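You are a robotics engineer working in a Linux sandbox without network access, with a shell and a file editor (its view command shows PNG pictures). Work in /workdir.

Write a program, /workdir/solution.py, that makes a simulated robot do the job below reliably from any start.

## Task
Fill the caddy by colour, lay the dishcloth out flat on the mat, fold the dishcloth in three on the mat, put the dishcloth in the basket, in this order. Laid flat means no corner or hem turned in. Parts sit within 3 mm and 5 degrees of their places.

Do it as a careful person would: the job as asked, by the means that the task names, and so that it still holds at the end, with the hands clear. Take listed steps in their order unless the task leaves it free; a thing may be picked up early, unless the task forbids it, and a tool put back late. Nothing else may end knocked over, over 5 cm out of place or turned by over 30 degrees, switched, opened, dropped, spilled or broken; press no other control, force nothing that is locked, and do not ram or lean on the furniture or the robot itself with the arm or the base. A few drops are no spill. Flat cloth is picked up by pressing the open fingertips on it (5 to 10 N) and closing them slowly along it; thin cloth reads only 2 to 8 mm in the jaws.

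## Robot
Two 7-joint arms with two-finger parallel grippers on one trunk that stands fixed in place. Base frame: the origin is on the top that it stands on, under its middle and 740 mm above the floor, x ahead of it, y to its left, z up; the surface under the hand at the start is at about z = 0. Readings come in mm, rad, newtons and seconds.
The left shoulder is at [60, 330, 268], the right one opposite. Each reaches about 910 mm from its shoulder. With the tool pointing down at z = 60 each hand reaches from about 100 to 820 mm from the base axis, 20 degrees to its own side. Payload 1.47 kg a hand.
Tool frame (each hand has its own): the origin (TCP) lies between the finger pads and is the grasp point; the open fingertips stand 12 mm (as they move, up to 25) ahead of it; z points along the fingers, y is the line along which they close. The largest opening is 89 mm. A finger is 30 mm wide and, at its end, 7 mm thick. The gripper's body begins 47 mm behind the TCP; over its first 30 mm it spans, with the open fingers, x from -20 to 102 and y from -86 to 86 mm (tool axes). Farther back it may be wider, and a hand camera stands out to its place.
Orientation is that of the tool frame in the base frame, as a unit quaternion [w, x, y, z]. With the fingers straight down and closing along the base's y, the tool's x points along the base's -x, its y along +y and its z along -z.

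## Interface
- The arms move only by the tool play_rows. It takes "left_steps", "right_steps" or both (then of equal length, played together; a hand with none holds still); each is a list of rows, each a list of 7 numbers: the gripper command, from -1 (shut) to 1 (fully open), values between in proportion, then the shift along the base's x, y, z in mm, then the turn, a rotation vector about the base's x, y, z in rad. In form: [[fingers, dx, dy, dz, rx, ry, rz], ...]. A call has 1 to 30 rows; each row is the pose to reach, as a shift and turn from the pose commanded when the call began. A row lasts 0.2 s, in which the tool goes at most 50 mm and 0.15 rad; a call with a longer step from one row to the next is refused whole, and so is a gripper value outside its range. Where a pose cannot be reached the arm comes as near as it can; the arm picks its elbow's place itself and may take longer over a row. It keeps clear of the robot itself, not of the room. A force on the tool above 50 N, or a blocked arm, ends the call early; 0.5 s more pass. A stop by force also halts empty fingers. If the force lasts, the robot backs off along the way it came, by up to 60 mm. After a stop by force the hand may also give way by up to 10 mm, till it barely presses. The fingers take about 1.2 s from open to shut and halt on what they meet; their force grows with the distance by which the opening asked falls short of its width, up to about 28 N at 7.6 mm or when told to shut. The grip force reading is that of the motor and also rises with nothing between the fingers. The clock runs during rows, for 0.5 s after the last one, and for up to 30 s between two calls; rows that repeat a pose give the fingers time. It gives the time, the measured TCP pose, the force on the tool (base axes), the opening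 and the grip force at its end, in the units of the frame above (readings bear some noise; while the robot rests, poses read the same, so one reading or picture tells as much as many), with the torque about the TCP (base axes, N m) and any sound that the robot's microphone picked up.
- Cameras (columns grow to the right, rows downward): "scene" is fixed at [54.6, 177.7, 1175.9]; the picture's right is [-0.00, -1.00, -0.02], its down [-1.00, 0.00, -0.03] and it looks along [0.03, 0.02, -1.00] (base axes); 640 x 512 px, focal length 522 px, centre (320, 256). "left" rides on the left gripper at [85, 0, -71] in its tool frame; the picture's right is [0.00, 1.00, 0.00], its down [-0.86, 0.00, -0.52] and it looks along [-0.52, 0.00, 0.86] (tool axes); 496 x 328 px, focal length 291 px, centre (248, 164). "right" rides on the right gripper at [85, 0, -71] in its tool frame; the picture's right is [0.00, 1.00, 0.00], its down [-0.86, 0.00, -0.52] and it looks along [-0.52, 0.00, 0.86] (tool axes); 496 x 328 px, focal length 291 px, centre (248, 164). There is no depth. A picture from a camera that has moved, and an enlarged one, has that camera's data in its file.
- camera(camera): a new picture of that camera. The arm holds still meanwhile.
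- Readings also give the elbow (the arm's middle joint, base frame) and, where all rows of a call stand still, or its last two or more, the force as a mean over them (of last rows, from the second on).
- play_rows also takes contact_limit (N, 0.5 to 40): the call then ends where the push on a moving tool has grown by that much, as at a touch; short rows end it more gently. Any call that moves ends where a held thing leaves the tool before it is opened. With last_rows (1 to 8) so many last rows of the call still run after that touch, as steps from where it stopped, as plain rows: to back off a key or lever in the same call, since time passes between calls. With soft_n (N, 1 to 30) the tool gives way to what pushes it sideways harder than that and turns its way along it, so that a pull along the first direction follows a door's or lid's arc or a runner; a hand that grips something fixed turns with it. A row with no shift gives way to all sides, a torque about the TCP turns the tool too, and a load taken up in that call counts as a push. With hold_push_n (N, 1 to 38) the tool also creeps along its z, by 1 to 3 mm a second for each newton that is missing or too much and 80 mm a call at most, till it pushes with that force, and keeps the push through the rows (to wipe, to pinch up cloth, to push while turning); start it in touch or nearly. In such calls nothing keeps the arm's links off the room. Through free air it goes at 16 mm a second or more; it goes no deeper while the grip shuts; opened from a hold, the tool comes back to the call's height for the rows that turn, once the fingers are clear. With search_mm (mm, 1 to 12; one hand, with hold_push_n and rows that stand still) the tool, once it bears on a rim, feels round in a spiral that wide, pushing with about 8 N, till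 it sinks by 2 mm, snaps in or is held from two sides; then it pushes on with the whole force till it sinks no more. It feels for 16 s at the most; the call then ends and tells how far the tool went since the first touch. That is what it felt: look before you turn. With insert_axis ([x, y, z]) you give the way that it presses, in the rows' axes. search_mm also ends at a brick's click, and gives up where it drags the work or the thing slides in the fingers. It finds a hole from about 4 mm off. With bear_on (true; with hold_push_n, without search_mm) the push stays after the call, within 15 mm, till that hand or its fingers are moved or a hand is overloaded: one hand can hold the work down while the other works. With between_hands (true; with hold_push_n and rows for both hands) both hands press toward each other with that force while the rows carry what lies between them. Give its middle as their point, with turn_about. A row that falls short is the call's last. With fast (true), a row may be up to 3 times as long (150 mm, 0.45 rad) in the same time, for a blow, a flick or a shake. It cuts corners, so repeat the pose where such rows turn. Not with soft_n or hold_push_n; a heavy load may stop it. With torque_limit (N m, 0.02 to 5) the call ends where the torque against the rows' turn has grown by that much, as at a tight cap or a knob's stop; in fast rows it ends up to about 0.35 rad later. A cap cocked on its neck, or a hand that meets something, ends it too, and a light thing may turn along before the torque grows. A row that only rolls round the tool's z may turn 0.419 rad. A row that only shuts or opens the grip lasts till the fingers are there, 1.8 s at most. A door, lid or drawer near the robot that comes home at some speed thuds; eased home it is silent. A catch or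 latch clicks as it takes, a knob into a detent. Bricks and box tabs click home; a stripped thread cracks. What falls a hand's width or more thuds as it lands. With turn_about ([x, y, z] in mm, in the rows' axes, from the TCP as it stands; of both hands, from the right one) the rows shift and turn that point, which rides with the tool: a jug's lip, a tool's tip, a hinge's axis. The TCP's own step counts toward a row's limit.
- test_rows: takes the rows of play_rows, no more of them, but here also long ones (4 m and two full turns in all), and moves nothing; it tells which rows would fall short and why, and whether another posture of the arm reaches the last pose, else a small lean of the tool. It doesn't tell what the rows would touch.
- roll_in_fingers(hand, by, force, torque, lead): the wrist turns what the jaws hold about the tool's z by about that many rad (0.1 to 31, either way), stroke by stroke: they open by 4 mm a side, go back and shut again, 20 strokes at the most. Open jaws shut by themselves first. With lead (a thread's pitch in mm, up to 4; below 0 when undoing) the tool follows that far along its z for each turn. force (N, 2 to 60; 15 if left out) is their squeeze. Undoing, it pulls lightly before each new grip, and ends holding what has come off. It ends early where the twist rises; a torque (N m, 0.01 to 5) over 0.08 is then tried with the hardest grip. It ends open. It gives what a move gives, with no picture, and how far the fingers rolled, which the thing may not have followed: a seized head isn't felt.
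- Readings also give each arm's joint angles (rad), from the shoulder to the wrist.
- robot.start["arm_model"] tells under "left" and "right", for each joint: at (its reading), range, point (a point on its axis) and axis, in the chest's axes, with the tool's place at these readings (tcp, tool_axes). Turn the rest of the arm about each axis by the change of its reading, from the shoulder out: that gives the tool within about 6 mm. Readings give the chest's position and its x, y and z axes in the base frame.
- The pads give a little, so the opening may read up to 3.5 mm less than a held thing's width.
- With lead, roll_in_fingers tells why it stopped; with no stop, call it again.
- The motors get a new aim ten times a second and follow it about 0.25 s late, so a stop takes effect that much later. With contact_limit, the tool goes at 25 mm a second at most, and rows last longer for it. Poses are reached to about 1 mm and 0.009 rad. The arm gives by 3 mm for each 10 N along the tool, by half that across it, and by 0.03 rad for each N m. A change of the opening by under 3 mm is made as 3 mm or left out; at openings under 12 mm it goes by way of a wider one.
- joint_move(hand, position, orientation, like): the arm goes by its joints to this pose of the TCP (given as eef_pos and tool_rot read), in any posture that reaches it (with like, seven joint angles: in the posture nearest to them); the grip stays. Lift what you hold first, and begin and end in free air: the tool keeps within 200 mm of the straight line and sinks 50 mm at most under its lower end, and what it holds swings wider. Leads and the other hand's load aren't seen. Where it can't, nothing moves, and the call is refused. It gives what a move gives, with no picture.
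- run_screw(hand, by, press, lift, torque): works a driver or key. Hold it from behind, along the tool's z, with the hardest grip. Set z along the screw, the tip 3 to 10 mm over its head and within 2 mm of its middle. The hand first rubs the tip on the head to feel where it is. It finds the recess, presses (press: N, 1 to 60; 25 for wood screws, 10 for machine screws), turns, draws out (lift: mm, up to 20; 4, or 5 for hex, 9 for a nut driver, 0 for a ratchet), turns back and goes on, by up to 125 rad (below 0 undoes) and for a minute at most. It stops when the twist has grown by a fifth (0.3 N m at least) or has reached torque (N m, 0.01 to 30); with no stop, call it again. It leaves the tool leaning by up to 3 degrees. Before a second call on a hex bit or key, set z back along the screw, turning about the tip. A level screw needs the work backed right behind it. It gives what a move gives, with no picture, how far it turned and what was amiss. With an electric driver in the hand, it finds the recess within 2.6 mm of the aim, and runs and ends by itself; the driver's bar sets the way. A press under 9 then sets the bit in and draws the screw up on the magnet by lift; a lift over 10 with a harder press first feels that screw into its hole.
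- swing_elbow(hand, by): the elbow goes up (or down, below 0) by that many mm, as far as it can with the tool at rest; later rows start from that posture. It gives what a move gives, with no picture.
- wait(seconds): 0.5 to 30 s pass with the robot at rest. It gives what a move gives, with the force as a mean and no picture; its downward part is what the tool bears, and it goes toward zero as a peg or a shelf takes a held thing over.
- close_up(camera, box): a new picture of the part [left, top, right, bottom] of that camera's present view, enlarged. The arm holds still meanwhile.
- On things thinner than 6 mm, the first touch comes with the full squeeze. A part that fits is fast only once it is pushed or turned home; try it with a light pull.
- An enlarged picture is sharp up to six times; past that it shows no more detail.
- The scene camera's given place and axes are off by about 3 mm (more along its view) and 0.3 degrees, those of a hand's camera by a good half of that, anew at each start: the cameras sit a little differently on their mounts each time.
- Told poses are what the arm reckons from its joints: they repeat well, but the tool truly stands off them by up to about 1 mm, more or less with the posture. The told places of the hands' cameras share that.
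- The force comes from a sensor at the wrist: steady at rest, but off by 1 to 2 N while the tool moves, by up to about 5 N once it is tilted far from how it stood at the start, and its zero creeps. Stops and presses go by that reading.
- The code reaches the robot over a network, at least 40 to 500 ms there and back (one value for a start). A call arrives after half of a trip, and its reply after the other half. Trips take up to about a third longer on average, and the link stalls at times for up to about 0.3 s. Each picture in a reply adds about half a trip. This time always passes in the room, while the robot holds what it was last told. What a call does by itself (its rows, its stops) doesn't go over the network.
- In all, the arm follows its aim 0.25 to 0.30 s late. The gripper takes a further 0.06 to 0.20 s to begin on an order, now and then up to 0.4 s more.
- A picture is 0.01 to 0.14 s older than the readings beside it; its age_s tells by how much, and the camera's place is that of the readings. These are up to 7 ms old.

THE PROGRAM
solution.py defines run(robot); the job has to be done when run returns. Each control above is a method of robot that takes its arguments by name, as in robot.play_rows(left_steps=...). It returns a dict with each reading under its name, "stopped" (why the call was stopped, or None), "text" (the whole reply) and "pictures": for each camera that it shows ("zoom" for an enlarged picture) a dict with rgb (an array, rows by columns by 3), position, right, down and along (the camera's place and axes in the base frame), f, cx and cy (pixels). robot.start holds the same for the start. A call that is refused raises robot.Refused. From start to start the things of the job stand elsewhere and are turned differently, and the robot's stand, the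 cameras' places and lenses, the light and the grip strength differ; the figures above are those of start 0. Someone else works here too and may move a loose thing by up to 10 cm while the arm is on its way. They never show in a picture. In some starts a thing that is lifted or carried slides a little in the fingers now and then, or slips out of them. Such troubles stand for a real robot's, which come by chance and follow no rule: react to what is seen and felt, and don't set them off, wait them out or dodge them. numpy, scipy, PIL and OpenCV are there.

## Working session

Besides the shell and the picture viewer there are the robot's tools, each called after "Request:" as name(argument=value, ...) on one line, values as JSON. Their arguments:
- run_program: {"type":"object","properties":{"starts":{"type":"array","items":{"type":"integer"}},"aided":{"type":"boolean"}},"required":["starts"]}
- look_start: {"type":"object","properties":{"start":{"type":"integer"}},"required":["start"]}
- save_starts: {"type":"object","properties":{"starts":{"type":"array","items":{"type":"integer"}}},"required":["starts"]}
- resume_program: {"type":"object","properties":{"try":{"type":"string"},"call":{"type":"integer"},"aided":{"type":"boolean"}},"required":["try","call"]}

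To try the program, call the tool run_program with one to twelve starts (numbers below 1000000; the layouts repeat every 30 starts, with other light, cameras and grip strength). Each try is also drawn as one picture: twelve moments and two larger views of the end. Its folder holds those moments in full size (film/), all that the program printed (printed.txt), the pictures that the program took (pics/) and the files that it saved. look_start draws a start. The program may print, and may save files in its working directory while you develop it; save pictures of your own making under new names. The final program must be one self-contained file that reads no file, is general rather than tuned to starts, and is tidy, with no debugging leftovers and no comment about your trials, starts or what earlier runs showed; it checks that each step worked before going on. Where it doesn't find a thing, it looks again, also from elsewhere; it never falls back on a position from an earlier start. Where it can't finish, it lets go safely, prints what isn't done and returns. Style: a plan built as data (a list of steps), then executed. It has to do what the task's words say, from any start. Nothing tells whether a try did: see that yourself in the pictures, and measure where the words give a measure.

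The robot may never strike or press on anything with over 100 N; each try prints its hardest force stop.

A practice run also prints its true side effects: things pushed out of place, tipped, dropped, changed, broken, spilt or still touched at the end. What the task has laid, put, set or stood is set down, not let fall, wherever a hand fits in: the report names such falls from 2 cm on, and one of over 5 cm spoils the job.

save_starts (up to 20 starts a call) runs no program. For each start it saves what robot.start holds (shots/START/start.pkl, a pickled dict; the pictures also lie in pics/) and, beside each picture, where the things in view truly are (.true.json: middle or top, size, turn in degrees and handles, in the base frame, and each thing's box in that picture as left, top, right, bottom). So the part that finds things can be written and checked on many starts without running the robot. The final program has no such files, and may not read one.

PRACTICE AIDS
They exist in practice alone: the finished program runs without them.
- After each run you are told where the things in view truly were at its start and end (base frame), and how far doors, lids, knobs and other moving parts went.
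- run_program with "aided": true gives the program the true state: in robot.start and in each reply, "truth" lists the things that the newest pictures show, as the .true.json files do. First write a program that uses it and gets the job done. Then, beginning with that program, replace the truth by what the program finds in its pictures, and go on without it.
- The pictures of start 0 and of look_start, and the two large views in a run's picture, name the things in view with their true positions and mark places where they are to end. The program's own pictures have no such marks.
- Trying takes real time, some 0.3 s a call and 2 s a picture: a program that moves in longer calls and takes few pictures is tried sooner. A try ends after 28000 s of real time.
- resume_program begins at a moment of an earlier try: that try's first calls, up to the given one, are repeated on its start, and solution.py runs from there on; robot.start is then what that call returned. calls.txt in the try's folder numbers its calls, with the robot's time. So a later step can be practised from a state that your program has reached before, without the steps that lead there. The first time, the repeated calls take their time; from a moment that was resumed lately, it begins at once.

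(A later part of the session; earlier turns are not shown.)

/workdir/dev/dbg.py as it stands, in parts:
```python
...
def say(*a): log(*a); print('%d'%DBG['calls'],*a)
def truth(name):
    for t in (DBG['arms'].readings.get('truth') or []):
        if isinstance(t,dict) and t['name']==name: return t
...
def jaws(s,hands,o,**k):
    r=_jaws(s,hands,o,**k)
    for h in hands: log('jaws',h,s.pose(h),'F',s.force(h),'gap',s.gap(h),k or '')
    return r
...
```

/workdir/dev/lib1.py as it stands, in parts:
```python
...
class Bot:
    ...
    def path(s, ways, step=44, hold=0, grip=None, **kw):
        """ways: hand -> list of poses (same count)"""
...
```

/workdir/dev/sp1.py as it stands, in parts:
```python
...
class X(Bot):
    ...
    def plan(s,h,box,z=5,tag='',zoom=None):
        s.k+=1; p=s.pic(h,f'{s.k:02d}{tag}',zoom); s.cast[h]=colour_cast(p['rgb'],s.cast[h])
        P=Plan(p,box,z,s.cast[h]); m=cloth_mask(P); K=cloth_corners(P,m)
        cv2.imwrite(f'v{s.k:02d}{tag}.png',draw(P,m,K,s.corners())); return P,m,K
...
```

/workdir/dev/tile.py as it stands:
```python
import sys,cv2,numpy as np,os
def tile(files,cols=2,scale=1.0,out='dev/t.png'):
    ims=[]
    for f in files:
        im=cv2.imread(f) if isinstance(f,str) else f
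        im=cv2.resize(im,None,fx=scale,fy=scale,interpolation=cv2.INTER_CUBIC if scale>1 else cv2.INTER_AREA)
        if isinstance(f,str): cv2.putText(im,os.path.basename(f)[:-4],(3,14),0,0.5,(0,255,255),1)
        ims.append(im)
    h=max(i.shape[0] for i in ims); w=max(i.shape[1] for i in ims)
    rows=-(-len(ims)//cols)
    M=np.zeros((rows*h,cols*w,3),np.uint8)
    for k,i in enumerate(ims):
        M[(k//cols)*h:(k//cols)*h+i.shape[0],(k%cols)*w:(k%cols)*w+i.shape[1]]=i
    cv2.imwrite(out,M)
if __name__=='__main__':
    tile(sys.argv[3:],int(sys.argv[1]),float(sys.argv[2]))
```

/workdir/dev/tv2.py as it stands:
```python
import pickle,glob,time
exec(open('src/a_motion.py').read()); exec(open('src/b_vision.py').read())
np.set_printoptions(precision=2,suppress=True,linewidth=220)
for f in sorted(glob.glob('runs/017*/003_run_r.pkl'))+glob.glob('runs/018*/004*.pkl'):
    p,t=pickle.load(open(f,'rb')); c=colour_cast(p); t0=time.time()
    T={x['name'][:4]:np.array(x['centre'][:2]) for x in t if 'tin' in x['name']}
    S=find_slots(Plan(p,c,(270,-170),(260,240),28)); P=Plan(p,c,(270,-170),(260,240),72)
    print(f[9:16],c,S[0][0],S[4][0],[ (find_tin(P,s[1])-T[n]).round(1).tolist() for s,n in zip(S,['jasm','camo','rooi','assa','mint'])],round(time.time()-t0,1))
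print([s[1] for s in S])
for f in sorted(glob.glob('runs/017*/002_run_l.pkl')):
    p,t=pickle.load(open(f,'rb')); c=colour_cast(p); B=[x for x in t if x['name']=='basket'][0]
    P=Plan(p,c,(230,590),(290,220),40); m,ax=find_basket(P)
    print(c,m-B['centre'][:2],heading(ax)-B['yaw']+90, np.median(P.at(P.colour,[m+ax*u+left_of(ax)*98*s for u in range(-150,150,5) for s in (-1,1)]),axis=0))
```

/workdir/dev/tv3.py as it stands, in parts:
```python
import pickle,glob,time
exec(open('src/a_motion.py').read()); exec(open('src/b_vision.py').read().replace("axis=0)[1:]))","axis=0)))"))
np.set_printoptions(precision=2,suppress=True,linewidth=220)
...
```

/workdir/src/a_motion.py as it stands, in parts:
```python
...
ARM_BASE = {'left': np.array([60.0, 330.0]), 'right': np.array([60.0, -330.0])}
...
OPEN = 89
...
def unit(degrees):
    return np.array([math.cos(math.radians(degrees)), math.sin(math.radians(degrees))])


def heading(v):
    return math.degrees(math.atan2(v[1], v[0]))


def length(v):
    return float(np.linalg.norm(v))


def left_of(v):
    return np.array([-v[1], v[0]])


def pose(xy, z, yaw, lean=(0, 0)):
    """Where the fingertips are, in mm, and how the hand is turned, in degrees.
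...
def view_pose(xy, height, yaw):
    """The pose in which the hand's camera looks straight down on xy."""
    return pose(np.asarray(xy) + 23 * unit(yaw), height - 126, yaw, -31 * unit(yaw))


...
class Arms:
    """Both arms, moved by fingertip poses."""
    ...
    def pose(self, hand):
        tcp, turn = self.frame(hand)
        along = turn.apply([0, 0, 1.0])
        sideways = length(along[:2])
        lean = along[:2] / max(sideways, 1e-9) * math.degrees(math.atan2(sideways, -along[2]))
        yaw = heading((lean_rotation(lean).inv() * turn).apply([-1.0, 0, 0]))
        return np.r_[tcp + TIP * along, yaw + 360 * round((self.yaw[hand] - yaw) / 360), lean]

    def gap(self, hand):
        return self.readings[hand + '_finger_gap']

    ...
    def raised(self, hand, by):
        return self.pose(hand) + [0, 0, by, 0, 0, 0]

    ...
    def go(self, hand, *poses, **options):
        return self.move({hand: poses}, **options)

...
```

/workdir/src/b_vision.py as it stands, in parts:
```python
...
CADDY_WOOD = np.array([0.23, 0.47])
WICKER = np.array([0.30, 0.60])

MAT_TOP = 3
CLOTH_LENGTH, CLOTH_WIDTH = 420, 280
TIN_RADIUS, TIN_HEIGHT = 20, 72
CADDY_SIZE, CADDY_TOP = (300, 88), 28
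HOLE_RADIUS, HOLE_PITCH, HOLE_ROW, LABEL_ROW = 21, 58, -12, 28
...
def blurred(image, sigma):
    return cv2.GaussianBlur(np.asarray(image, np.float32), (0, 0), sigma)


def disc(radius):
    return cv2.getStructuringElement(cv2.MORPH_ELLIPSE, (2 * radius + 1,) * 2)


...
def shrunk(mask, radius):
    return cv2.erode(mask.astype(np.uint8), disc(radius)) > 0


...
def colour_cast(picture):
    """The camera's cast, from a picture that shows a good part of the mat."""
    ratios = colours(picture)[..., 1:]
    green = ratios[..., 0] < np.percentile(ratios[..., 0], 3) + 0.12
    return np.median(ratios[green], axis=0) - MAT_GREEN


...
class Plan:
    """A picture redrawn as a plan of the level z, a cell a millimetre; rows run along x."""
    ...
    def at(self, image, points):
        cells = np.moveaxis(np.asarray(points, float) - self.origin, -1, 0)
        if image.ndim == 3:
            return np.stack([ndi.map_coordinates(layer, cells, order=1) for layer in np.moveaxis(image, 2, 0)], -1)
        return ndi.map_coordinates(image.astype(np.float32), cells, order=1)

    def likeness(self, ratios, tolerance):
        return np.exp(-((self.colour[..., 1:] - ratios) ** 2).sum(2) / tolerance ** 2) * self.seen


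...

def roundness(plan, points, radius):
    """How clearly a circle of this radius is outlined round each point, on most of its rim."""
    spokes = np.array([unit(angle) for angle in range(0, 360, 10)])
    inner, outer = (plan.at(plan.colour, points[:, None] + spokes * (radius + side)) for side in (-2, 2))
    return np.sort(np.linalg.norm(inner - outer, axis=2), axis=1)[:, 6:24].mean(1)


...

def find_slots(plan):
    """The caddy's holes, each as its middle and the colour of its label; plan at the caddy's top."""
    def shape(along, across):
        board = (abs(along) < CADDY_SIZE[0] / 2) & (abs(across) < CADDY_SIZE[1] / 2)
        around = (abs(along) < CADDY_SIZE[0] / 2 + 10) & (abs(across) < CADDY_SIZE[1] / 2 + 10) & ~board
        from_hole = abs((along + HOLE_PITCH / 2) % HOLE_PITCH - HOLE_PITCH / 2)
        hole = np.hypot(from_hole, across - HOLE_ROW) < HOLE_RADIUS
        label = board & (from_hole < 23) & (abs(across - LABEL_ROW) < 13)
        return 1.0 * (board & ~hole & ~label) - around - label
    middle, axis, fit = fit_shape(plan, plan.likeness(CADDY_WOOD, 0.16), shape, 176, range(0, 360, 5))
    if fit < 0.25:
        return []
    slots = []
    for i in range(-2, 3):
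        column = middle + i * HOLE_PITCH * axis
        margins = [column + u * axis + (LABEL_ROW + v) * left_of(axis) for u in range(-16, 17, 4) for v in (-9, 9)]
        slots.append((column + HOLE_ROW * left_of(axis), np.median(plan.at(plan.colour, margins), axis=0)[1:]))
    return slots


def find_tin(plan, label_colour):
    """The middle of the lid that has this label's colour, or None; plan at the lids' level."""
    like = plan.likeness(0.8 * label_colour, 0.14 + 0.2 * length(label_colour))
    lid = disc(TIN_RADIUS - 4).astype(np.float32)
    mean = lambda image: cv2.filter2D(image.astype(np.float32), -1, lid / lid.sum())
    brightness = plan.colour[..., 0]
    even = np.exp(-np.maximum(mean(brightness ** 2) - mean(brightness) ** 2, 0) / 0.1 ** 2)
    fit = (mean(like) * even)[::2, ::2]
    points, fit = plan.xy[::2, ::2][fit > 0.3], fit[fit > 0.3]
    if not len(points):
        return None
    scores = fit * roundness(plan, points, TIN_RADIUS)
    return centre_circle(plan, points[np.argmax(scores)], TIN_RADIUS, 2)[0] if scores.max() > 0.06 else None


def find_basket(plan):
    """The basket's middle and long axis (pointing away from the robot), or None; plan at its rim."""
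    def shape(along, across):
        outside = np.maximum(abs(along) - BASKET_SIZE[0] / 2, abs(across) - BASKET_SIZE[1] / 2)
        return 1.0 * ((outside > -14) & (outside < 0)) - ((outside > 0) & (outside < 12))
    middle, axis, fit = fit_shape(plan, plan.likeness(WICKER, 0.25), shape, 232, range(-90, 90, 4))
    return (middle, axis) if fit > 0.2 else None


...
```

```bash
cd /workdir; python3 - <<'E'
s=open('src/b_vision.py').read()
a=s.index('def roundness'); b=s.index('def find_slots')
s=s[:a]+'''def rim_contrasts(plan, points, radius):
    """The contrasts across a circle round each point at 36 places of its rim, the weakest first."""
    spokes = np.array([unit(angle) for angle in range(0, 360, 10)])
    inner, outer = (plan.at(plan.colour, points[:, None] + spokes * (radius + side)) for side in (-2, 2))
    return np.sort(np.linalg.norm(inner - outer, axis=2), axis=1)


def centre_circle(plan, near, radius, within):
    """The middle of the clearest circle of this radius within so many mm of a point."""
    for reach, pitch in ((within, 1.0), (1.5, 0.25)):
        steps = np.arange(-reach, reach + pitch / 2, pitch)
        points = near + np.array(list(itertools.product(steps, steps)))
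        near = points[np.argmax(rim_contrasts(plan, points, radius)[:, 4:26].mean(1))]
    return near


'''+s[b:]
s=s.replace("axis=0)[1:]))","axis=0)))")
a=s.index('def find_tin'); b=s.index('def find_basket')
s=s[:a]+'''def find_tin(plan, label_colour):
    """The middle of the lid that has this label's colour, or None; plan at the lids' level."""
    brightness = plan.colour[..., 0]
    like = plan.likeness(0.8 * label_colour[1:], 0.14 + 0.2 * length(label_colour[1:]))
    like *= np.exp(-((brightness - label_colour[0] - 0.15) / 0.7) ** 2)
    lid = disc(TIN_RADIUS - 4).astype(np.float32)
    mean = lambda image: cv2.filter2D(image.astype(np.float32), -1, lid / lid.sum())
    even = np.exp(-np.maximum(mean(brightness ** 2) - mean(brightness) ** 2, 0) / 0.12 ** 2)
    fit = mean(like) * even
    candidates = (fit > 0.25) & shrunk(plan.seen, TIN_RADIUS + 2) & (mean(abs(cv2.Laplacian(blurred(brightness, 2), -1))) < 1)
    points, fit = plan.xy[::2, ::2][candidates[::2, ::2]], fit[::2, ::2][candidates[::2, ::2]]
    if not len(points):
        return None
    scores = fit * np.minimum(rim_contrasts(plan, points, TIN_RADIUS)[:, 3:9].mean(1), 0.3)
    find_tin.s=(scores.max(), scores[np.linalg.norm(points-points[np.argmax(scores)],axis=1)>25].max(initial=0))
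    return centre_circle(plan, points[np.argmax(scores)], TIN_RADIUS, 3) if scores.max() > 0.04 else None


'''+s[b:]
s=s.replace(" & (mean(abs(cv2.Laplacian(blurred(brightness, 2), -1))) < 1)","")
s=s.replace("WICKER = np.array([0.30, 0.60])","WICKER = np.array([0.22, 0.46])")
open('src/b_vision.py','w').write(s)
t=open('dev/tv2.py').read()
t=t.replace("[ (find_tin(P,s[1])-T[n]).round(1).tolist() for s,n","[ ((find_tin(P,s[1])-T[n]).round(1).tolist(),np.round(find_tin.s,2).tolist()) for s,n").replace("c,S[0][0],S[4][0],","")
open('dev/tv2.py','w').write(t)
E
python3 dev/tv2.py
```

```text
start12 [([0.0, -1.0], [0.23999999463558197, 0.0]), ([-0.2, 0.0], [0.23999999463558197, 0.05000000074505806]), ([3.2, -0.8], [0.10999999940395355, 0.0]), ([-2.5, -0.5], [0.07000000029802322, 0.019999999552965164]), ([1.0, -0.5], [0.07999999821186066, 0.009999999776482582])] 0.9
start14 [([1.2, -3.0], [0.23000000417232513, 0.0]), ([0.8, -3.0], [0.20000000298023224, 0.05000000074505806]), ([3.2, -3.0], [0.10000000149011612, 0.0]), ([1.2, -2.0], [0.07999999821186066, 0.019999999552965164]), ([2.2, -3.0], [0.09000000357627869, 0.009999999776482582])] 0.9
start19 [([-1.5, 0.0], [0.25999999046325684, 0.0]), ([-2.0, -0.5], [0.23000000417232513, 0.05999999865889549]), ([1.2, 0.0], [0.09000000357627869, 0.0]), ([-1.2, 1.2], [0.07999999821186066, 0.029999999329447746]), ([0.2, 0.0], [0.07999999821186066, 0.009999999776482582])] 0.9
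start2/ [([-1.0, -2.2], [0.20000000298023224, 0.0]), ([-2.0, -2.2], [0.2199999988079071, 0.019999999552965164]), ([1.0, -2.2], [0.10000000149011612, 0.0]), ([-4.2, -2.2], [0.05999999865889549, 0.019999999552965164]), ([-0.2, -1.5], [0.09000000357627869, 0.029999999329447746])] 0.9Traceback (most recent call last):
  File "/workdir/dev/tv2.py", line 8, in <module>
    print(f[9:16],[ ((find_tin(P,s[1])-T[n]).round(1).tolist(),np.round(find_tin.s,2).tolist()) for s,n in zip(S,['jasm','camo','rooi','assa','mint'])],round(time.time()-t0,1))
                      ~~~~~~~~~~~~~~~~^~~~~
TypeError: unsupported operand type(s) for -: 'NoneType' and 'float'
```

```bash
cd /workdir; python3 - <<'E'
s=open('src/b_vision.py').read()
s=s.replace("""    like = plan.likeness(0.8 * label_colour[1:], 0.14 + 0.2 * length(label_colour[1:]))
""","""    like = np.max([plan.likeness(strength * label_colour[1:], 0.2) for strength in (0.6, 0.7, 0.85, 1, 1.15)], axis=0)
""")
s=s.replace("lid = disc(TIN_RADIUS - 4)","lid = disc(TIN_RADIUS - 6)")
s=s.replace("find_tin.s=(scores.max(),","find_tin.s=(fit[np.argmax(scores)],scores.max(),")
open('src/b_vision.py','w').write(s)
t=open('dev/tv2.py').read()
t=t.replace("((find_tin(P,s[1])-T[n]).round(1).tolist(),np.round(find_tin.s,2).tolist())","str((lambda m: None if m is None else (m-T[n]).round(1))(find_tin(P,s[1])))+str(np.array(find_tin.s))")
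open('dev/tv2.py','w').write(t)
E
python3 dev/tv2.py
```

```text
start12 ['[ 0. -1.][0.89 0.27 0.  ]', '[-0.2  0. ][0.88 0.26 0.06]', '[ 3.2 -0.8][0.54 0.16 0.  ]', '[-2.5 -0.5][0.39 0.09 0.06]', '[ 1.  -0.5][0.33 0.09 0.01]'] 1.1
start14 ['[ 1.2 -3. ][0.89 0.27 0.  ]', '[ 0.8 -3. ][0.78 0.23 0.05]', '[ 3.2 -3. ][0.56 0.17 0.  ]', '[ 1.2 -2. ][0.35 0.11 0.03]', '[ 2.2 -3. ][0.4  0.12 0.01]'] 0.9
start19 ['[-1.5  0. ][0.9  0.27 0.  ]', '[-2.  -0.5][0.82 0.24 0.07]', '[1.2 0. ][0.5  0.14 0.  ]', '[-1.2  1.2][0.36 0.1  0.04]', '[0.2 0. ][0.43 0.1  0.01]'] 1.0
start2/ ['[-1.  -2.2][0.81 0.24 0.  ]', '[-2.  -2.2][0.8  0.24 0.02]', '[ 1.  -2.2][0.59 0.17 0.  ]', '[-4.2 -2.2][0.33 0.1  0.04]', '[-0.2 -1.5][0.42 0.12 0.03]'] 1.0
start23 ['[-1. -1.][0.92 0.28 0.  ]', '[-2.5 -1. ][0.75 0.22 0.04]', '[ 0.8 -1. ][0.53 0.16 0.  ]', '[-1.  0.][0.27 0.08 0.04]', '[-0.8 -1. ][0.37 0.11 0.01]'] 1.1
start24 ['[-0.2 -0.8][0.88 0.26 0.  ]', '[-1.2 -1.2][0.76 0.23 0.07]', '[ 1.2 -0.2][0.48 0.14 0.  ]', '[-0.2 -0.2][0.29 0.08 0.03]', '[-0.2 -0.8][0.46 0.14 0.02]'] 1.0
start7/ ['[-3.2 -3.8][0.92 0.28 0.  ]', '[-2.8 -4. ][0.75 0.22 0.04]', '[-2.  -3.8][0.55 0.17 0.  ]', '[-1.8 -3.5][0.3  0.08 0.03]', '[-3.  -3.5][0.36 0.1  0.01]'] 1.1
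start9/ ['[-1.  1.][0.89 0.27 0.  ]', '[-1.2  1.2][0.83 0.25 0.04]', '[0.8 0.8][0.46 0.14 0.  ]', '[-0.5  2. ][0.4  0.12 0.08]', '[-0.5  1.5][0.45 0.13 0.01]'] 1.1
start12 ['[-2.   0.2][0.88 0.26 0.  ]', '[-1.8  1.2][0.69 0.21 0.06]', '[-0.8  1.2][0.64 0.19 0.  ]', '[-1.5  1.5][0.31 0.09 0.02]', '[-2.   1.2][0.55 0.16 0.02]'] 1.0
[array([ 4.53,  0.36, -0.6 ], dtype=float32), array([4.72, 0.16, 1.16], dtype=float32), array([4.39, 0.89, 0.14], dtype=float32), array([4.03, 0.03, 0.07], dtype=float32), array([ 4.45, -0.48,  0.44], dtype=float32)]
[0.06 0.03] [3. 3.] 0.0 [4.63 0.2  0.43]
[-0.02 -0.02] [1. 4.] 0.5 [4.4  0.2  0.42]
[0.02 0.02] [0. 2.] 1.0 [4.48 0.19 0.41]
[-0. -0.] [1. 1.] 0.0 [4.43 0.2  0.41]
[-0. -0.] [-1.  2.] 0.0 [4.56 0.2  0.42]
[-0.02 -0.02] [1. 2.] 0.0 [4.43 0.2  0.43]
[0.04 0.01] [-2. -1.] 0.0 [4.61 0.2  0.42]
[0.03 0.02] [-2.  4.] 0.0 [4.54 0.2  0.43]
```

```bash
cd /workdir; cat > dev/tv4.py <<'E'
import pickle,glob,time,sys
sys.path.insert(0,'dev'); from tile import tile
exec(open('src/a_motion.py').read()); exec(open('src/b_vision.py').read())
np.set_printoptions(precision=2,suppress=True,linewidth=220)
ims=[]
for f in sorted(glob.glob('runs/017*/003_run_r.pkl'))[3:6]+glob.glob('runs/018*/004*.pkl'):
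    p,t=pickle.load(open(f,'rb')); c=colour_cast(p); t0=time.time()
    T={x['name'][:4]:np.array(x['centre'][:2]) for x in t if 'tin' in x['name']}
    for n in ['jasm','camo','rooi','assa','mint']:
        P=Plan(p,c,T[n],40,72)
        L=P.colour[...,0]; ims.append(cv2.cvtColor(np.clip((L-L[40,40])*200+128,0,255).astype(np.uint8),cv2.COLOR_GRAY2BGR))
tile(ims,5,2.0)
E
python3 dev/tv4.py
```

```text
(no output)
```

View /workdir/dev/t.png

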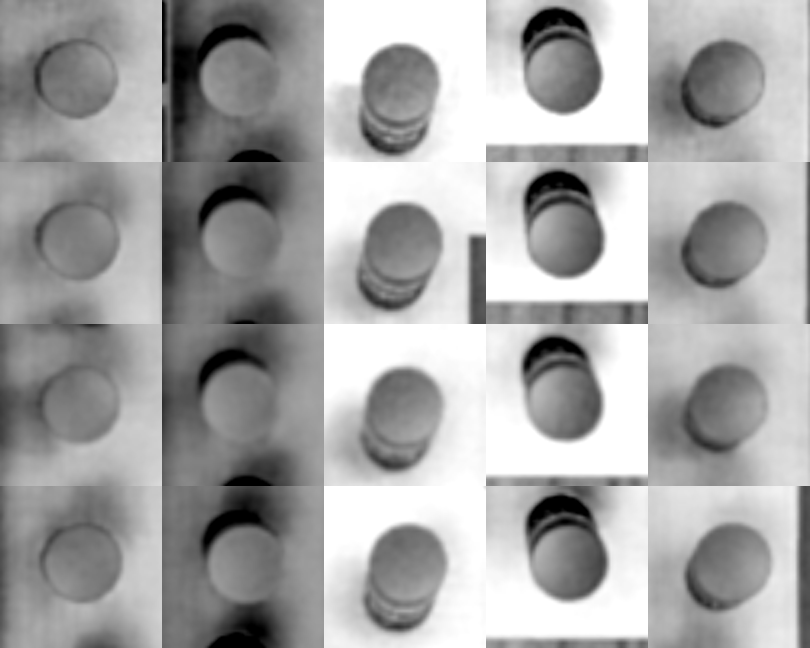

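```bash
cd /workdir; python3 - <<'E'
s=open('src/b_vision.py').read()
s=s.replace("""    even = np.exp(-np.maximum(mean(brightness ** 2) - mean(brightness) ** 2, 0) / 0.12 ** 2)
    fit = mean(like) * even
""","""    fit = mean(like) * np.exp(-mean((brightness - blurred(brightness, 3)) ** 2) / 0.06 ** 2)
""").replace("/ 0.7) ** 2)","/ 0.55) ** 2)")
open('src/b_vision.py','w').write(s)
E
python3 dev/tv2.py | head -9
```

```text
start12 ['[ 0. -1.][0.94 0.28 0.  ]', '[-0.2  0. ][0.91 0.27 0.04]', '[ 3.2 -0.8][0.71 0.21 0.  ]', '[-2.5 -0.5][0.79 0.15 0.07]', '[ 1.  -0.5][0.68 0.19 0.01]'] 1.0
start14 ['[ 1.2 -3. ][0.93 0.28 0.  ]', '[ 0.8 -3. ][0.87 0.26 0.02]', '[ 3.2 -3. ][0.69 0.2  0.  ]', '[ 1.2 -2. ][0.69 0.21 0.03]', '[ 2.2 -3. ][0.84 0.25 0.01]'] 0.9
start19 ['[-1.5  0. ][0.93 0.28 0.  ]', '[-2.  -0.5][0.87 0.26 0.06]', '[1.2 0. ][0.63 0.18 0.  ]', '[-1.2  1.2][0.6  0.16 0.08]', '[0.2 0. ][0.76 0.18 0.01]'] 1.0
start2/ ['[-1.  -2.2][0.9  0.27 0.  ]', '[-2.  -2.2][0.87 0.26 0.  ]', '[ 1.  -2.2][0.67 0.2  0.  ]', '[-4.2 -2.2][0.64 0.19 0.03]', '[-0.2 -1.5][0.85 0.26 0.02]'] 1.0
start23 ['[-1. -1.][0.95 0.28 0.  ]', '[-2.5 -1. ][0.88 0.26 0.01]', '[ 0.8 -1. ][0.63 0.19 0.  ]', '[-1.  0.][0.67 0.2  0.09]', '[-0.8 -1. ][0.6  0.18 0.01]'] 1.1
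start24 ['[-0.2 -0.8][0.93 0.28 0.  ]', '[-1.2 -1.2][0.87 0.26 0.05]', '[ 1.2 -0.2][0.68 0.19 0.  ]', '[-0.2 -0.2][0.64 0.18 0.03]', '[-0.2 -0.8][0.81 0.24 0.01]'] 1.0
start7/ ['[-3.2 -3.8][0.94 0.28 0.  ]', '[-2.8 -4. ][0.86 0.26 0.02]', '[-2.  -3.8][0.58 0.17 0.  ]', '[-1.8 -3.5][0.77 0.21 0.07]', '[-3.  -3.5][0.72 0.2  0.01]'] 1.0
start9/ ['[-1.  1.][0.94 0.28 0.  ]', '[-1.2  1.2][0.9  0.27 0.02]', '[0.8 0.8][0.76 0.22 0.  ]', '[-0.5  2. ][0.76 0.23 0.1 ]', '[-0.5  1.5][0.82 0.24 0.01]'] 1.0
start12 ['[-2.   0.2][0.94 0.28 0.  ]', '[-1.8  1.2][0.85 0.25 0.02]', '[-0.8  1.2][0.81 0.24 0.  ]', '[-1.5  1.5][0.65 0.2  0.06]', '[-2.   1.2][0.81 0.24 0.01]'] 1.0
```

```bash
cd /workdir; python3 - <<'E'
s=open('src/b_vision.py').read()
a=s.index("    find_tin.s="); b=s.index("    return centre_circle(plan, points[np.argmax(scores)]")
s=s[:a]+s[b:]
s=s.replace("""    candidates = (fit > 0.25) & shrunk(plan.seen, TIN_RADIUS + 2)
    points, fit = plan.xy[::2, ::2][candidates[::2, ::2]], fit[::2, ::2][candidates[::2, ::2]]
""","""    free = np.min([np.linalg.norm(plan.xy - base, axis=2) for base in (*ARM_BASE.values(), (0, 0))], axis=0) > 75
    candidates = ((fit > 0.3) & free & shrunk(plan.seen, TIN_RADIUS) & (plan.xy[..., 0] < TABLE_EDGE))[::2, ::2]
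    points, fit = plan.xy[::2, ::2][candidates], fit[::2, ::2][candidates]
""").replace("scores.max() > 0.04","scores.max() > 0.06").replace("MAT_TOP = 3\n","TABLE_EDGE = 493\nMAT_TOP = 3\n")
open('src/b_vision.py','w').write(s)
E
cat > src/c_tins.py <<'E'


# ---------------------------------------------------------------- the job

class Setback(Exception):
    """A step did not go as planned and has to be begun anew."""


class Job:
    """The arms, and what has been seen so far."""

    def __init__(self, robot):
        self.arms = Arms(robot)
        self.cast = {}
        self.insert_offset = np.zeros(2)

    def survey(self, hand, xy, yaw, height=540):
        """A picture from straight above xy; it has to show a part of the mat."""
        self.arms.go(hand, view_pose(xy, height, yaw), opening=OPEN)
        picture = self.arms.picture(hand)
        self.cast[hand] = colour_cast(picture)
        return picture

    def plan(self, hand, middle, half_size, z, picture=None):
        return Plan(picture or self.arms.picture(hand), self.cast[hand], middle, half_size, z)


# ---------------------------------------------------------------- the caddy

TIN_VIEWS = [((280, -170), -270), ((260, -130), -180), ((330, -110), -230)]
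RIGHT_ASIDE = pose((400, -480), 350, -60)
HOLE_FLOOR = 5
TIN_GRIP, TIN_OPENING, TIN_CARRY = 33, 62, 118
LOOK_FROM = 90                # fingertips above what is looked at closely


def survey_caddy(job):
    """Each hole with its label's colour and the place of the tin of that colour."""
    job.arms.go('right', RIGHT_ASIDE)
    for xy, yaw in TIN_VIEWS:
        picture = job.survey('left', xy, yaw)
        slots = find_slots(job.plan('left', (270, -170), (260, 240), CADDY_TOP, picture))
        lids = job.plan('left', (250, -150), 250, TIN_HEIGHT, picture)
        tins = [find_tin(lids, colour) for _, colour in slots]
        if slots and all(tin is not None for tin in tins):
            return sorted(((hole, colour, tin) for (hole, colour), tin in zip(slots, tins)), key=lambda s: s[0][0])
    raise Setback('the caddy and its five tins are not all in sight')


def grip_yaw(tin, others):
    """A yaw at which the fingers come down clear of the other tins."""
    def room(yaw):
        fingers = [tin + side * 42 * unit(yaw + 90) for side in (-1, 1)]
        return min([length(finger - other) for finger in fingers for other in others] + [44])
    return max((-180, -205, -155, -230, -130, -270), key=room)


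def pick_tin(job, tin, colour, others):
    arms = job.arms
    for _ in range(3):
        yaw = grip_yaw(tin, others)
        arms.go('left', pose((max(tin[0], 130), tin[1]), TIN_HEIGHT + LOOK_FROM, yaw), opening=TIN_OPENING)
        expected, tin = tin, find_tin(job.plan('left', tin, 130, TIN_HEIGHT), colour)
        if tin is None:
            raise Setback('a tin is no longer where it was')
        if length(tin - expected) < 15:
            break
    arms.go('left', pose(tin, TIN_HEIGHT + 18, yaw))
    if arms.go('left', pose(tin, TIN_GRIP, yaw), contact_limit=4):
        arms.go('left', arms.raised('left', 80))
        raise Setback('the fingers met something on the way down to a tin')
    arms.jaws(['left'], [0])
    if abs(arms.gap('left') - 2 * TIN_RADIUS) > 5:
        arms.jaws(['left'], [TIN_OPENING])
        arms.go('left', arms.raised('left', 100))
        raise Setback('the fingers did not close on a tin')
    arms.go('left', pose(tin, TIN_CARRY, yaw))


def insert_tin(job, hole, row):
    arms = job.arms
    yaw = heading(row) - 180
    arms.go('left', pose(hole + 35 * left_of(row), CADDY_TOP + LOOK_FROM, yaw))
    hole = centre_circle(job.plan('left', hole, 50, CADDY_TOP), hole, HOLE_RADIUS, 12)
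    aim = hole + job.insert_offset
    on_rim = TIN_GRIP + CADDY_TOP
    arms.go('left', pose(aim, TIN_CARRY, yaw), pose(aim, on_rim + 18, yaw))
    DEV(job,'aim',hole)
    arms.go('left', pose(aim, TIN_GRIP - 4, yaw), contact_limit=4)
    if arms.pose('left')[2] > on_rim - 10:
        arms.jaws(['left'], [0, 0], hold_push_n=8, search_mm=6)
        DEV(job,'searched',hole)
    arms.jaws(['left'], [TIN_OPENING - 6])
    arms.go('left', arms.raised('left', 80))
    DEV(job,'end',hole)


def fill_caddy(job):
    slots = survey_caddy(job)
    row = (slots[-1][0] - slots[0][0]) / (4 * HOLE_PITCH)
    places = [tin for _, _, tin in slots]
    for i, (hole, colour, tin) in enumerate(slots):
        if length(tin - hole) > 8:
            pick_tin(job, tin, colour, places[:i] + places[i + 1:])
            insert_tin(job, hole, row)
            places[i] = hole
E
cat > dev/r1.py <<'E'
def DEV(job,tag,hole):
    a=job.arms; p=a.pose('left')
    if tag=='aim': a.picture('left')
    T=[t for t in a.readings['truth'] if ' tin' in t['name']]
    t=min(T,key=lambda t:length(np.array(t['centre'][:2])-p[:2]))
    c=truth('tea caddy'); k=round((hole[0]-c['centre'][0])/58); H=np.array(c['centre'][:2])+[58*k,-12]
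    if tag=='aim': say(tag,t['name'][:4],'holeerr',hole-H,'tin-tool',np.array(t['centre'])-p[:3],'tin-hole',np.array(t['centre'][:2])-H)
    else: say(tag,p[:2]-hole,p[2].round())
@guarded
def run(robot):
    job=Job(robot); fill_caddy(job); S=survey_caddy(job); say([(t-h).round(1).tolist() for h,c,t in S])
E
cat src/a_motion.py src/b_vision.py src/c_tins.py dev/dbg.py dev/r1.py > solution.py; python3 -c "import ast;ast.parse(open('solution.py').read())"
```

```text
(no output)
```

Request:
run_program(starts=[12], aided=true)

```text
start 12: the program ran to its end; ended at 23 s after 9 calls; force stops 0; side effects: none; picture: runs/019_start12/film.png
truly, at the start (base frame, mm): mint tin middle [222.0, -116.0, 36.0], turned 128.0 degrees; assam tin middle [433.0, -128.0, 36.0], turned 52.0 degrees; rooibos tin middle [121.0, -127.0, 36.0], turned 158.0 degrees; camomile tin middle [363.0, -128.0, 36.0], turned 76.0 degrees; jasmine tin middle [288.0, -135.0, 36.0], turned 96.0 degrees; dishcloth middle [200.0, 603.0, 23.0], its own corners [[88.0, 502.0, 9.0], [326.0, 573.0, 13.0], [311.0, 706.0, 9.0], [65.0, 649.0, 9.0]], 32% lying open; mat top [280.0, 180.0, 3.0], turned 90.0 degrees; cloth basket top [173.0, 601.0, 8.0], turned 100.0 degrees; basket middle [173.0, 601.0, 21.0], turned 100.0 degrees; tea caddy middle [295.0, -225.0, 14.0], turned 90.0 degrees
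truly, at the end (base frame, mm): mint tin middle [222.0, -116.0, 36.0], turned 128.0 degrees; assam tin middle [433.0, -128.0, 36.0], turned 52.0 degrees; rooibos tin middle [121.0, -127.0, 36.0], turned 158.0 degrees; camomile tin middle [363.0, -128.0, 36.0], turned 76.0 degrees; jasmine tin middle [314.0, -102.0, 36.0], turned 90.0 degrees; dishcloth middle [200.0, 603.0, 23.0], its own corners [[88.0, 502.0, 9.0], [326.0, 573.0, 13.0], [311.0, 706.0, 9.0], [65.0, 649.0, 9.0]], 32% lying open; cloth basket top [173.0, 601.0, 8.0], turned 100.0 degrees; tea caddy middle [295.0, -225.0, 14.0], turned 90.0 degrees
EXC Setback('the fingers met something on the way down to a tin') [('run', 583), ('fill_caddy', 501), ('pick_tin', 468)]
```

```bash
cd /workdir/runs/019_start12; cat log.txt; cat calls.txt | cut -c1-200; cd ../..; python3 dev/tile.py 2 1 runs/019_start12/00*.png
```

```text
  1   3.4 move right [ 399.9 -480.   349.9  -59.9    0.1    0.1] F [-0.2  0.   0.3] gap 88.8
  3  12.9 move left [ 279.5 -147.7  413.7 -270.     0.3  -31. ] F [ 0.1  0.  -0.1] gap 88.8
  4  12.9 pic 004_survey_l [[88, 502, 9], [326, 573, 13], [311, 706, 9], [65, 649, 9]] [248 134 253 149] open 0.32 top 54.0
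  5  17.9 move left [ 287.2 -134.6  162.2 -179.8    0.1   -0.2] F [0.  0.  0.2] gap 62.0
  6  17.9 pic 006_pick_tin_l [[88, 502, 9], [326, 573, 13], [311, 706, 9], [65, 649, 9]] [248 134 253 149] open 0.32 top 54.0
  7  19.6 move left [ 290.4 -136.3   90.5 -180.     0.    -0.1] F [ 0.  -0.3  0.3] gap 62.0
  8  21.8 STOP stopped in row 1 (left hand): the force on the tool changed by as much as was asked; the commanded pose now li
  8  21.8 move left [ 290.4 -135.8   67.7 -180.     0.1    0. ] F [-0.2 -0.1  1.2] gap 62.0
  9  23.0 move left [ 289.8 -135.5  147.9 -180.     0.1   -0.2] F [-0.2  0.  -0.1] gap 62.0
  9  23.0 Traceback (most recent call last):
  File "solution.py", line 569, in run
    try: f(robot)
         ~^^^^^^^
  File "solution.py", line 583, in run
    job=Job(robot); fill_caddy(job); S=survey_caddy(job); say([(t-h).round(1).tolist() for h,c,t in S])
                    ~~~~~~~~~~^^^^^
  File "solution.py", line 501, in fill_caddy
    pick_tin(job, tin, colour, places[:i] + places[i + 1:])
    ~~~~~~~~^^^^^^^^^^^^^^^^^^^^^^^^^^^^^^^^^^^^^^^^^^^^^^^
  File "solution.py", line 468, in pick_tin
    raise Setback('the fingers met something on the way down to a tin')
<run_path>.Setback: the fingers met something on the way down to a tin

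1 3.4 s play_rows
2 10.2 s play_rows
3 12.9 s play_rows
4 13.2 s camera
5 17.9 s play_rows
6 18.2 s camera
7 19.6 s play_rows
8 21.8 s play_rows
9 23.0 s play_rows
```

View /workdir/dev/t.png

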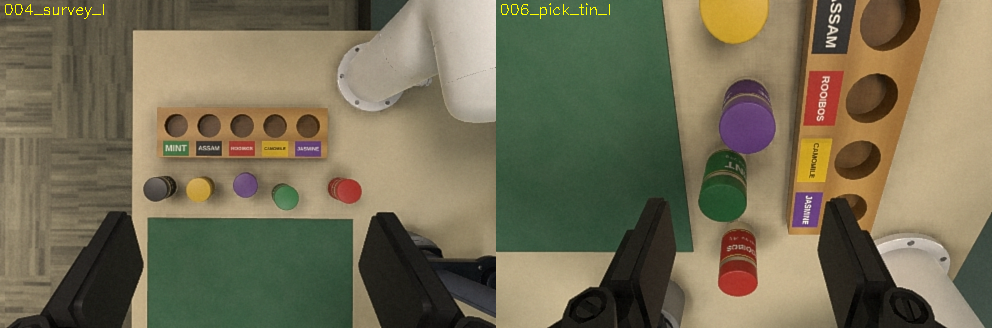

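```bash
cd /workdir; python3 - <<'E'
s=open('src/c_tins.py').read()
a=s.index('def pick_tin'); b=s.index('def insert_tin')
s=s[:a]+'''def pick_tin(job, tin, colour, others):
    arms = job.arms

    def look():
        found = find_tin(job.plan('left', tin, 130, TIN_HEIGHT), colour)
        if found is None:
            raise Setback('a tin is no longer where it was')
        return found, length(found - tin)

    for _ in range(5):
        yaw = grip_yaw(tin, others)
        arms.go('left', pose((max(tin[0], 130), tin[1]), TIN_HEIGHT + LOOK_FROM, yaw), opening=TIN_OPENING)
        tin, shift = look()
        if shift > 15:
            continue
        arms.go('left', pose(tin, TIN_HEIGHT + 20, yaw))
        found, shift = look()
        if shift > 5:
            tin = found
            continue
        if not arms.go('left', pose(tin, TIN_GRIP, yaw), contact_limit=4):
            arms.jaws(['left'], [0])
            if holds_tin(arms):
                arms.go('left', pose(tin, TIN_CARRY, yaw))
                return
            arms.jaws(['left'], [TIN_OPENING])
        arms.go('left', arms.raised('left', TIN_CARRY - arms.pose('left')[2]))
    raise Setback('a tin could not be gripped')


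def holds_tin(arms):
    return abs(arms.gap('left') - 2 * TIN_RADIUS + 1) < 4


'''+s[b:]
open('src/c_tins.py','w').write(s)
E
cat src/a_motion.py src/b_vision.py src/c_tins.py dev/dbg.py dev/r1.py > solution.py; python3 -c "import ast;ast.parse(open('solution.py').read())"
```

```text
(no output)
```

Request:
run_program(starts=[12], aided=true)

```text
start 12: the program ran to its end; ended at 105 s after 66 calls; force stops 0; side effects: none; picture: runs/020_start12/film.png
truly, at the start (base frame, mm): mint tin middle [222.0, -116.0, 36.0], turned 128.0 degrees; assam tin middle [433.0, -128.0, 36.0], turned 52.0 degrees; rooibos tin middle [121.0, -127.0, 36.0], turned 158.0 degrees; camomile tin middle [363.0, -128.0, 36.0], turned 76.0 degrees; jasmine tin middle [288.0, -135.0, 36.0], turned 96.0 degrees; dishcloth middle [200.0, 603.0, 23.0], its own corners [[88.0, 502.0, 9.0], [326.0, 573.0, 13.0], [311.0, 706.0, 9.0], [65.0, 649.0, 9.0]], 32% lying open; mat top [280.0, 180.0, 3.0], turned 90.0 degrees; cloth basket top [173.0, 601.0, 8.0], turned 100.0 degrees; basket middle [173.0, 601.0, 21.0], turned 100.0 degrees; tea caddy middle [295.0, -225.0, 14.0], turned 90.0 degrees
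truly, at the end (base frame, mm): mint tin middle [222.0, -116.0, 36.0], turned 128.0 degrees; rooibos tin middle [294.0, -238.0, 42.0], turned 158.0 degrees; camomile tin middle [235.0, -237.0, 42.0], turned 76.0 degrees; jasmine tin middle [178.0, -238.0, 42.0], turned 97.0 degrees; dishcloth middle [200.0, 603.0, 23.0], its own corners [[88.0, 502.0, 9.0], [326.0, 573.0, 13.0], [311.0, 706.0, 9.0], [65.0, 649.0, 9.0]], 32% lying open; cloth basket top [173.0, 601.0, 8.0], turned 100.0 degrees; tea caddy middle [295.0, -225.0, 14.0], turned 90.0 degrees
19 aim jasm holeerr [ 2.  -1.2] tin-tool [-2.7  0.4  3.1] tin-hole [-1. -1.]
22 end [-0.2 -0.2] 119.0
33 aim camo holeerr [ 2.  -1.2] tin-tool [-3.4 -0.1  3.1] tin-hole [-2. -2.]
36 end [0.6 0.8] 119.0
47 aim rooi holeerr [ 2.  -1.5] tin-tool [-2.5  1.1  2.1] tin-hole [ 0. -2.]
50 end [-0.   1.7] 118.0
61 aim assa holeerr [ 1.8 -1.5] tin-tool [-3.8  1.2 -0.1] tin-hole [-2. -1.]
64 end [-0.1  1.5] 119.0
EXC Setback('a tin is no longer where it was') [('fill_caddy', 513), ('pick_tin', 467), ('look', 461)]
```

```bash
cd /workdir/runs/020_start12; grep -v pic log.txt | sed -n 1,40p | cut -c1-170; ls *.png; cd ../..; python3 dev/tile.py 3 1 runs/020_start12/00[68]*.png runs/020_start12/01*.png runs/020_start12/06*.png
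```

```text
  1   3.4 move right [ 399.6 -479.9  350.1  -60.     0.1    0.2] F [-0.3 -0.1  0.1] gap 88.8
  3  12.9 move left [ 280.1 -147.5  414.5 -270.     0.   -30.8] F [ 0.3 -0.1 -0.1] gap 88.8
  5  17.9 move left [ 286.7 -134.2  162.2 -179.9    0.3    0.2] F [0.  0.1 0.3] gap 62.0
  7  19.7 move left [ 289.4 -136.5   91.3 -179.9   -0.2   -0.1] F [-0.1 -0.3  0.3] gap 62.0
  9  21.6 move left [ 318.8 -148.   162.6 -179.8   -0.2   -0.3] F [0.  0.1 0.3] gap 62.0
 11  23.5 move left [ 317.5 -148.3   91.5 -180.3    0.     0.2] F [0.2 0.1 0.2] gap 62.0
 13  27.2 move left [ 318.3 -149.1   32.7 -179.8   -0.     0.2] F [ 0.  -0.2  0.2] gap 62.0
 14  29.4 jaws left [ 318.2 -149.1   32.9 -179.8    0.1    0.1] F [ 0.2 -0.1  0.4] gap 39.3 
 15  30.7 move left [ 317.4 -148.1  117.2 -180.2    0.2   -0.1] F [ 0.4  0.  -0.8] gap 39.3
 16  32.4 move left [ 176.9 -201.7  118.8 -179.9    0.    -0.2] F [ 0.1  0.1 -0.1] gap 39.3
 18  34.3 move left [ 180.7 -238.4   78.9 -180.    -0.1    0.2] F [ 0.  -0.1 -0.4] gap 39.3
 19  34.3 aim jasm holeerr [ 2.  -1.2] tin-tool [-2.7  0.4  3.1] tin-hole [-1. -1.]
 20  37.6 STOP stopped in row 2 (left hand): the force on the tool changed by as much as was asked; the commanded pose now li
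 20  37.6 move left [ 180.7 -238.    38.9 -179.9   -0.     0.2] F [0.  0.4 0.7] gap 39.3
 21  39.1 jaws left [ 180.7 -238.2   38.8 -179.9   -0.     0.2] F [0.1 0.2 0.1] gap 56.0 
 22  40.5 move left [ 180.8 -238.5  119.2 -179.9   -0.     0.1] F [ 0.2 -0.3  0.3] gap 56.0
 22  40.5 end [-0.2 -0.2] 119.0
 23  42.3 move left [ 361.1 -126.4  162.1 -180.1   -0.    -0.1] F [ 0.1 -0.2  0. ] gap 62.0
 25  44.1 move left [ 367.2 -128.2   91.6 -180.1    0.     0.1] F [ 0.3 -0.4  0.1] gap 62.0
 27  47.9 move left [ 367.5 -128.2   33.  -180.1    0.1    0.1] F [ 0.1 -0.1  0. ] gap 62.0
 28  50.1 jaws left [ 367.4 -128.    33.  -180.1    0.1   -0. ] F [0.  0.  0.2] gap 39.3 
 29  51.4 move left [ 366.4 -127.9  117.9 -180.     0.1    0. ] F [ 0.4  0.1 -0.4] gap 39.3
 30  53.0 move left [ 234.5 -201.2  117.5 -179.7    0.     0. ] F [ 0.3  0.1 -0.4] gap 39.3
 32  54.9 move left [ 238.4 -238.9   79.9 -180.3   -0.    -0.1] F [ 0.4  0.  -0.5] gap 39.3
 33  54.9 aim camo holeerr [ 2.  -1.2] tin-tool [-3.4 -0.1  3.1] tin-hole [-2. -2.]
 34  58.2 STOP stopped in row 2 (left hand): the force on the tool changed by as much as was asked; the commanded pose now li
 34  58.2 move left [ 239.6 -237.4   38.9 -179.8    0.     0. ] F [ 0.4 -0.3  0.4] gap 39.3
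 35  59.7 jaws left [ 239.6 -237.4   38.8 -179.8    0.     0. ] F [ 0.1 -0.1  0.1] gap 56.0 
 36  61.1 move left [ 239.6 -237.4  119.  -179.8    0.     0. ] F [-0.1  0.1  0.2] gap 56.0
 36  61.1 end [0.6 0.8] 119.0
 37  62.8 move left [ 130.1 -125.5  161.3 -179.9   -0.     0.1] F [-0.1  0.2  0.1] gap 62.0
 39  64.6 move left [ 122.4 -128.9   92.6 -180.3   -0.1    0.2] F [ 0.3 -0.3  0.3] gap 62.0
 41  68.3 move left [ 123.1 -127.7   32.6 -179.8    0.    -0.3] F [0.1 0.  0.3] gap 62.0
 42  70.0 jaws left [ 123.2 -127.8   33.1 -179.8    0.    -0.3] F [0.2 0.2 0.6] gap 39.3 
 43  71.3 move left [ 123.1 -127.6  117.9 -179.8   -0.1   -0.1] F [ 0.2  0.  -0.6] gap 39.3
 44  73.1 move left [ 291.8 -201.1  117.3 -180.2   -0.1    0.1] F [ 0.1  0.1 -0.5] gap 39.3
 46  74.9 move left [ 297.5 -240.1   80.9 -180.2    0.1   -0.1] F [ 0.4 -0.3  0. ] gap 39.3
 47  74.9 aim rooi holeerr [ 2.  -1.5] tin-tool [-2.5  1.1  2.1] tin-hole [ 0. -2.]
 48  78.2 STOP stopped in row 2 (left hand): the force on the tool changed by as much as was asked; the commanded pose now li
 48  78.2 move left [ 296.6 -238.2   39.1 -180.2    0.     0. ] F [-0.4  0.2  0.7] gap 39.3
004_survey_l.png
006_look_l.png
008_look_l.png
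010_look_l.png
012_look_l.png
017_insert_tin_l.png
019_DEV_l.png
024_look_l.png
026_look_l.png
031_insert_tin_l.png
033_DEV_l.png
038_look_l.png
040_look_l.png
045_insert_tin_l.png
047_DEV_l.png
052_look_l.png
054_look_l.png
059_insert_tin_l.png
061_DEV_l.png
066_look_l.png
film.png
```

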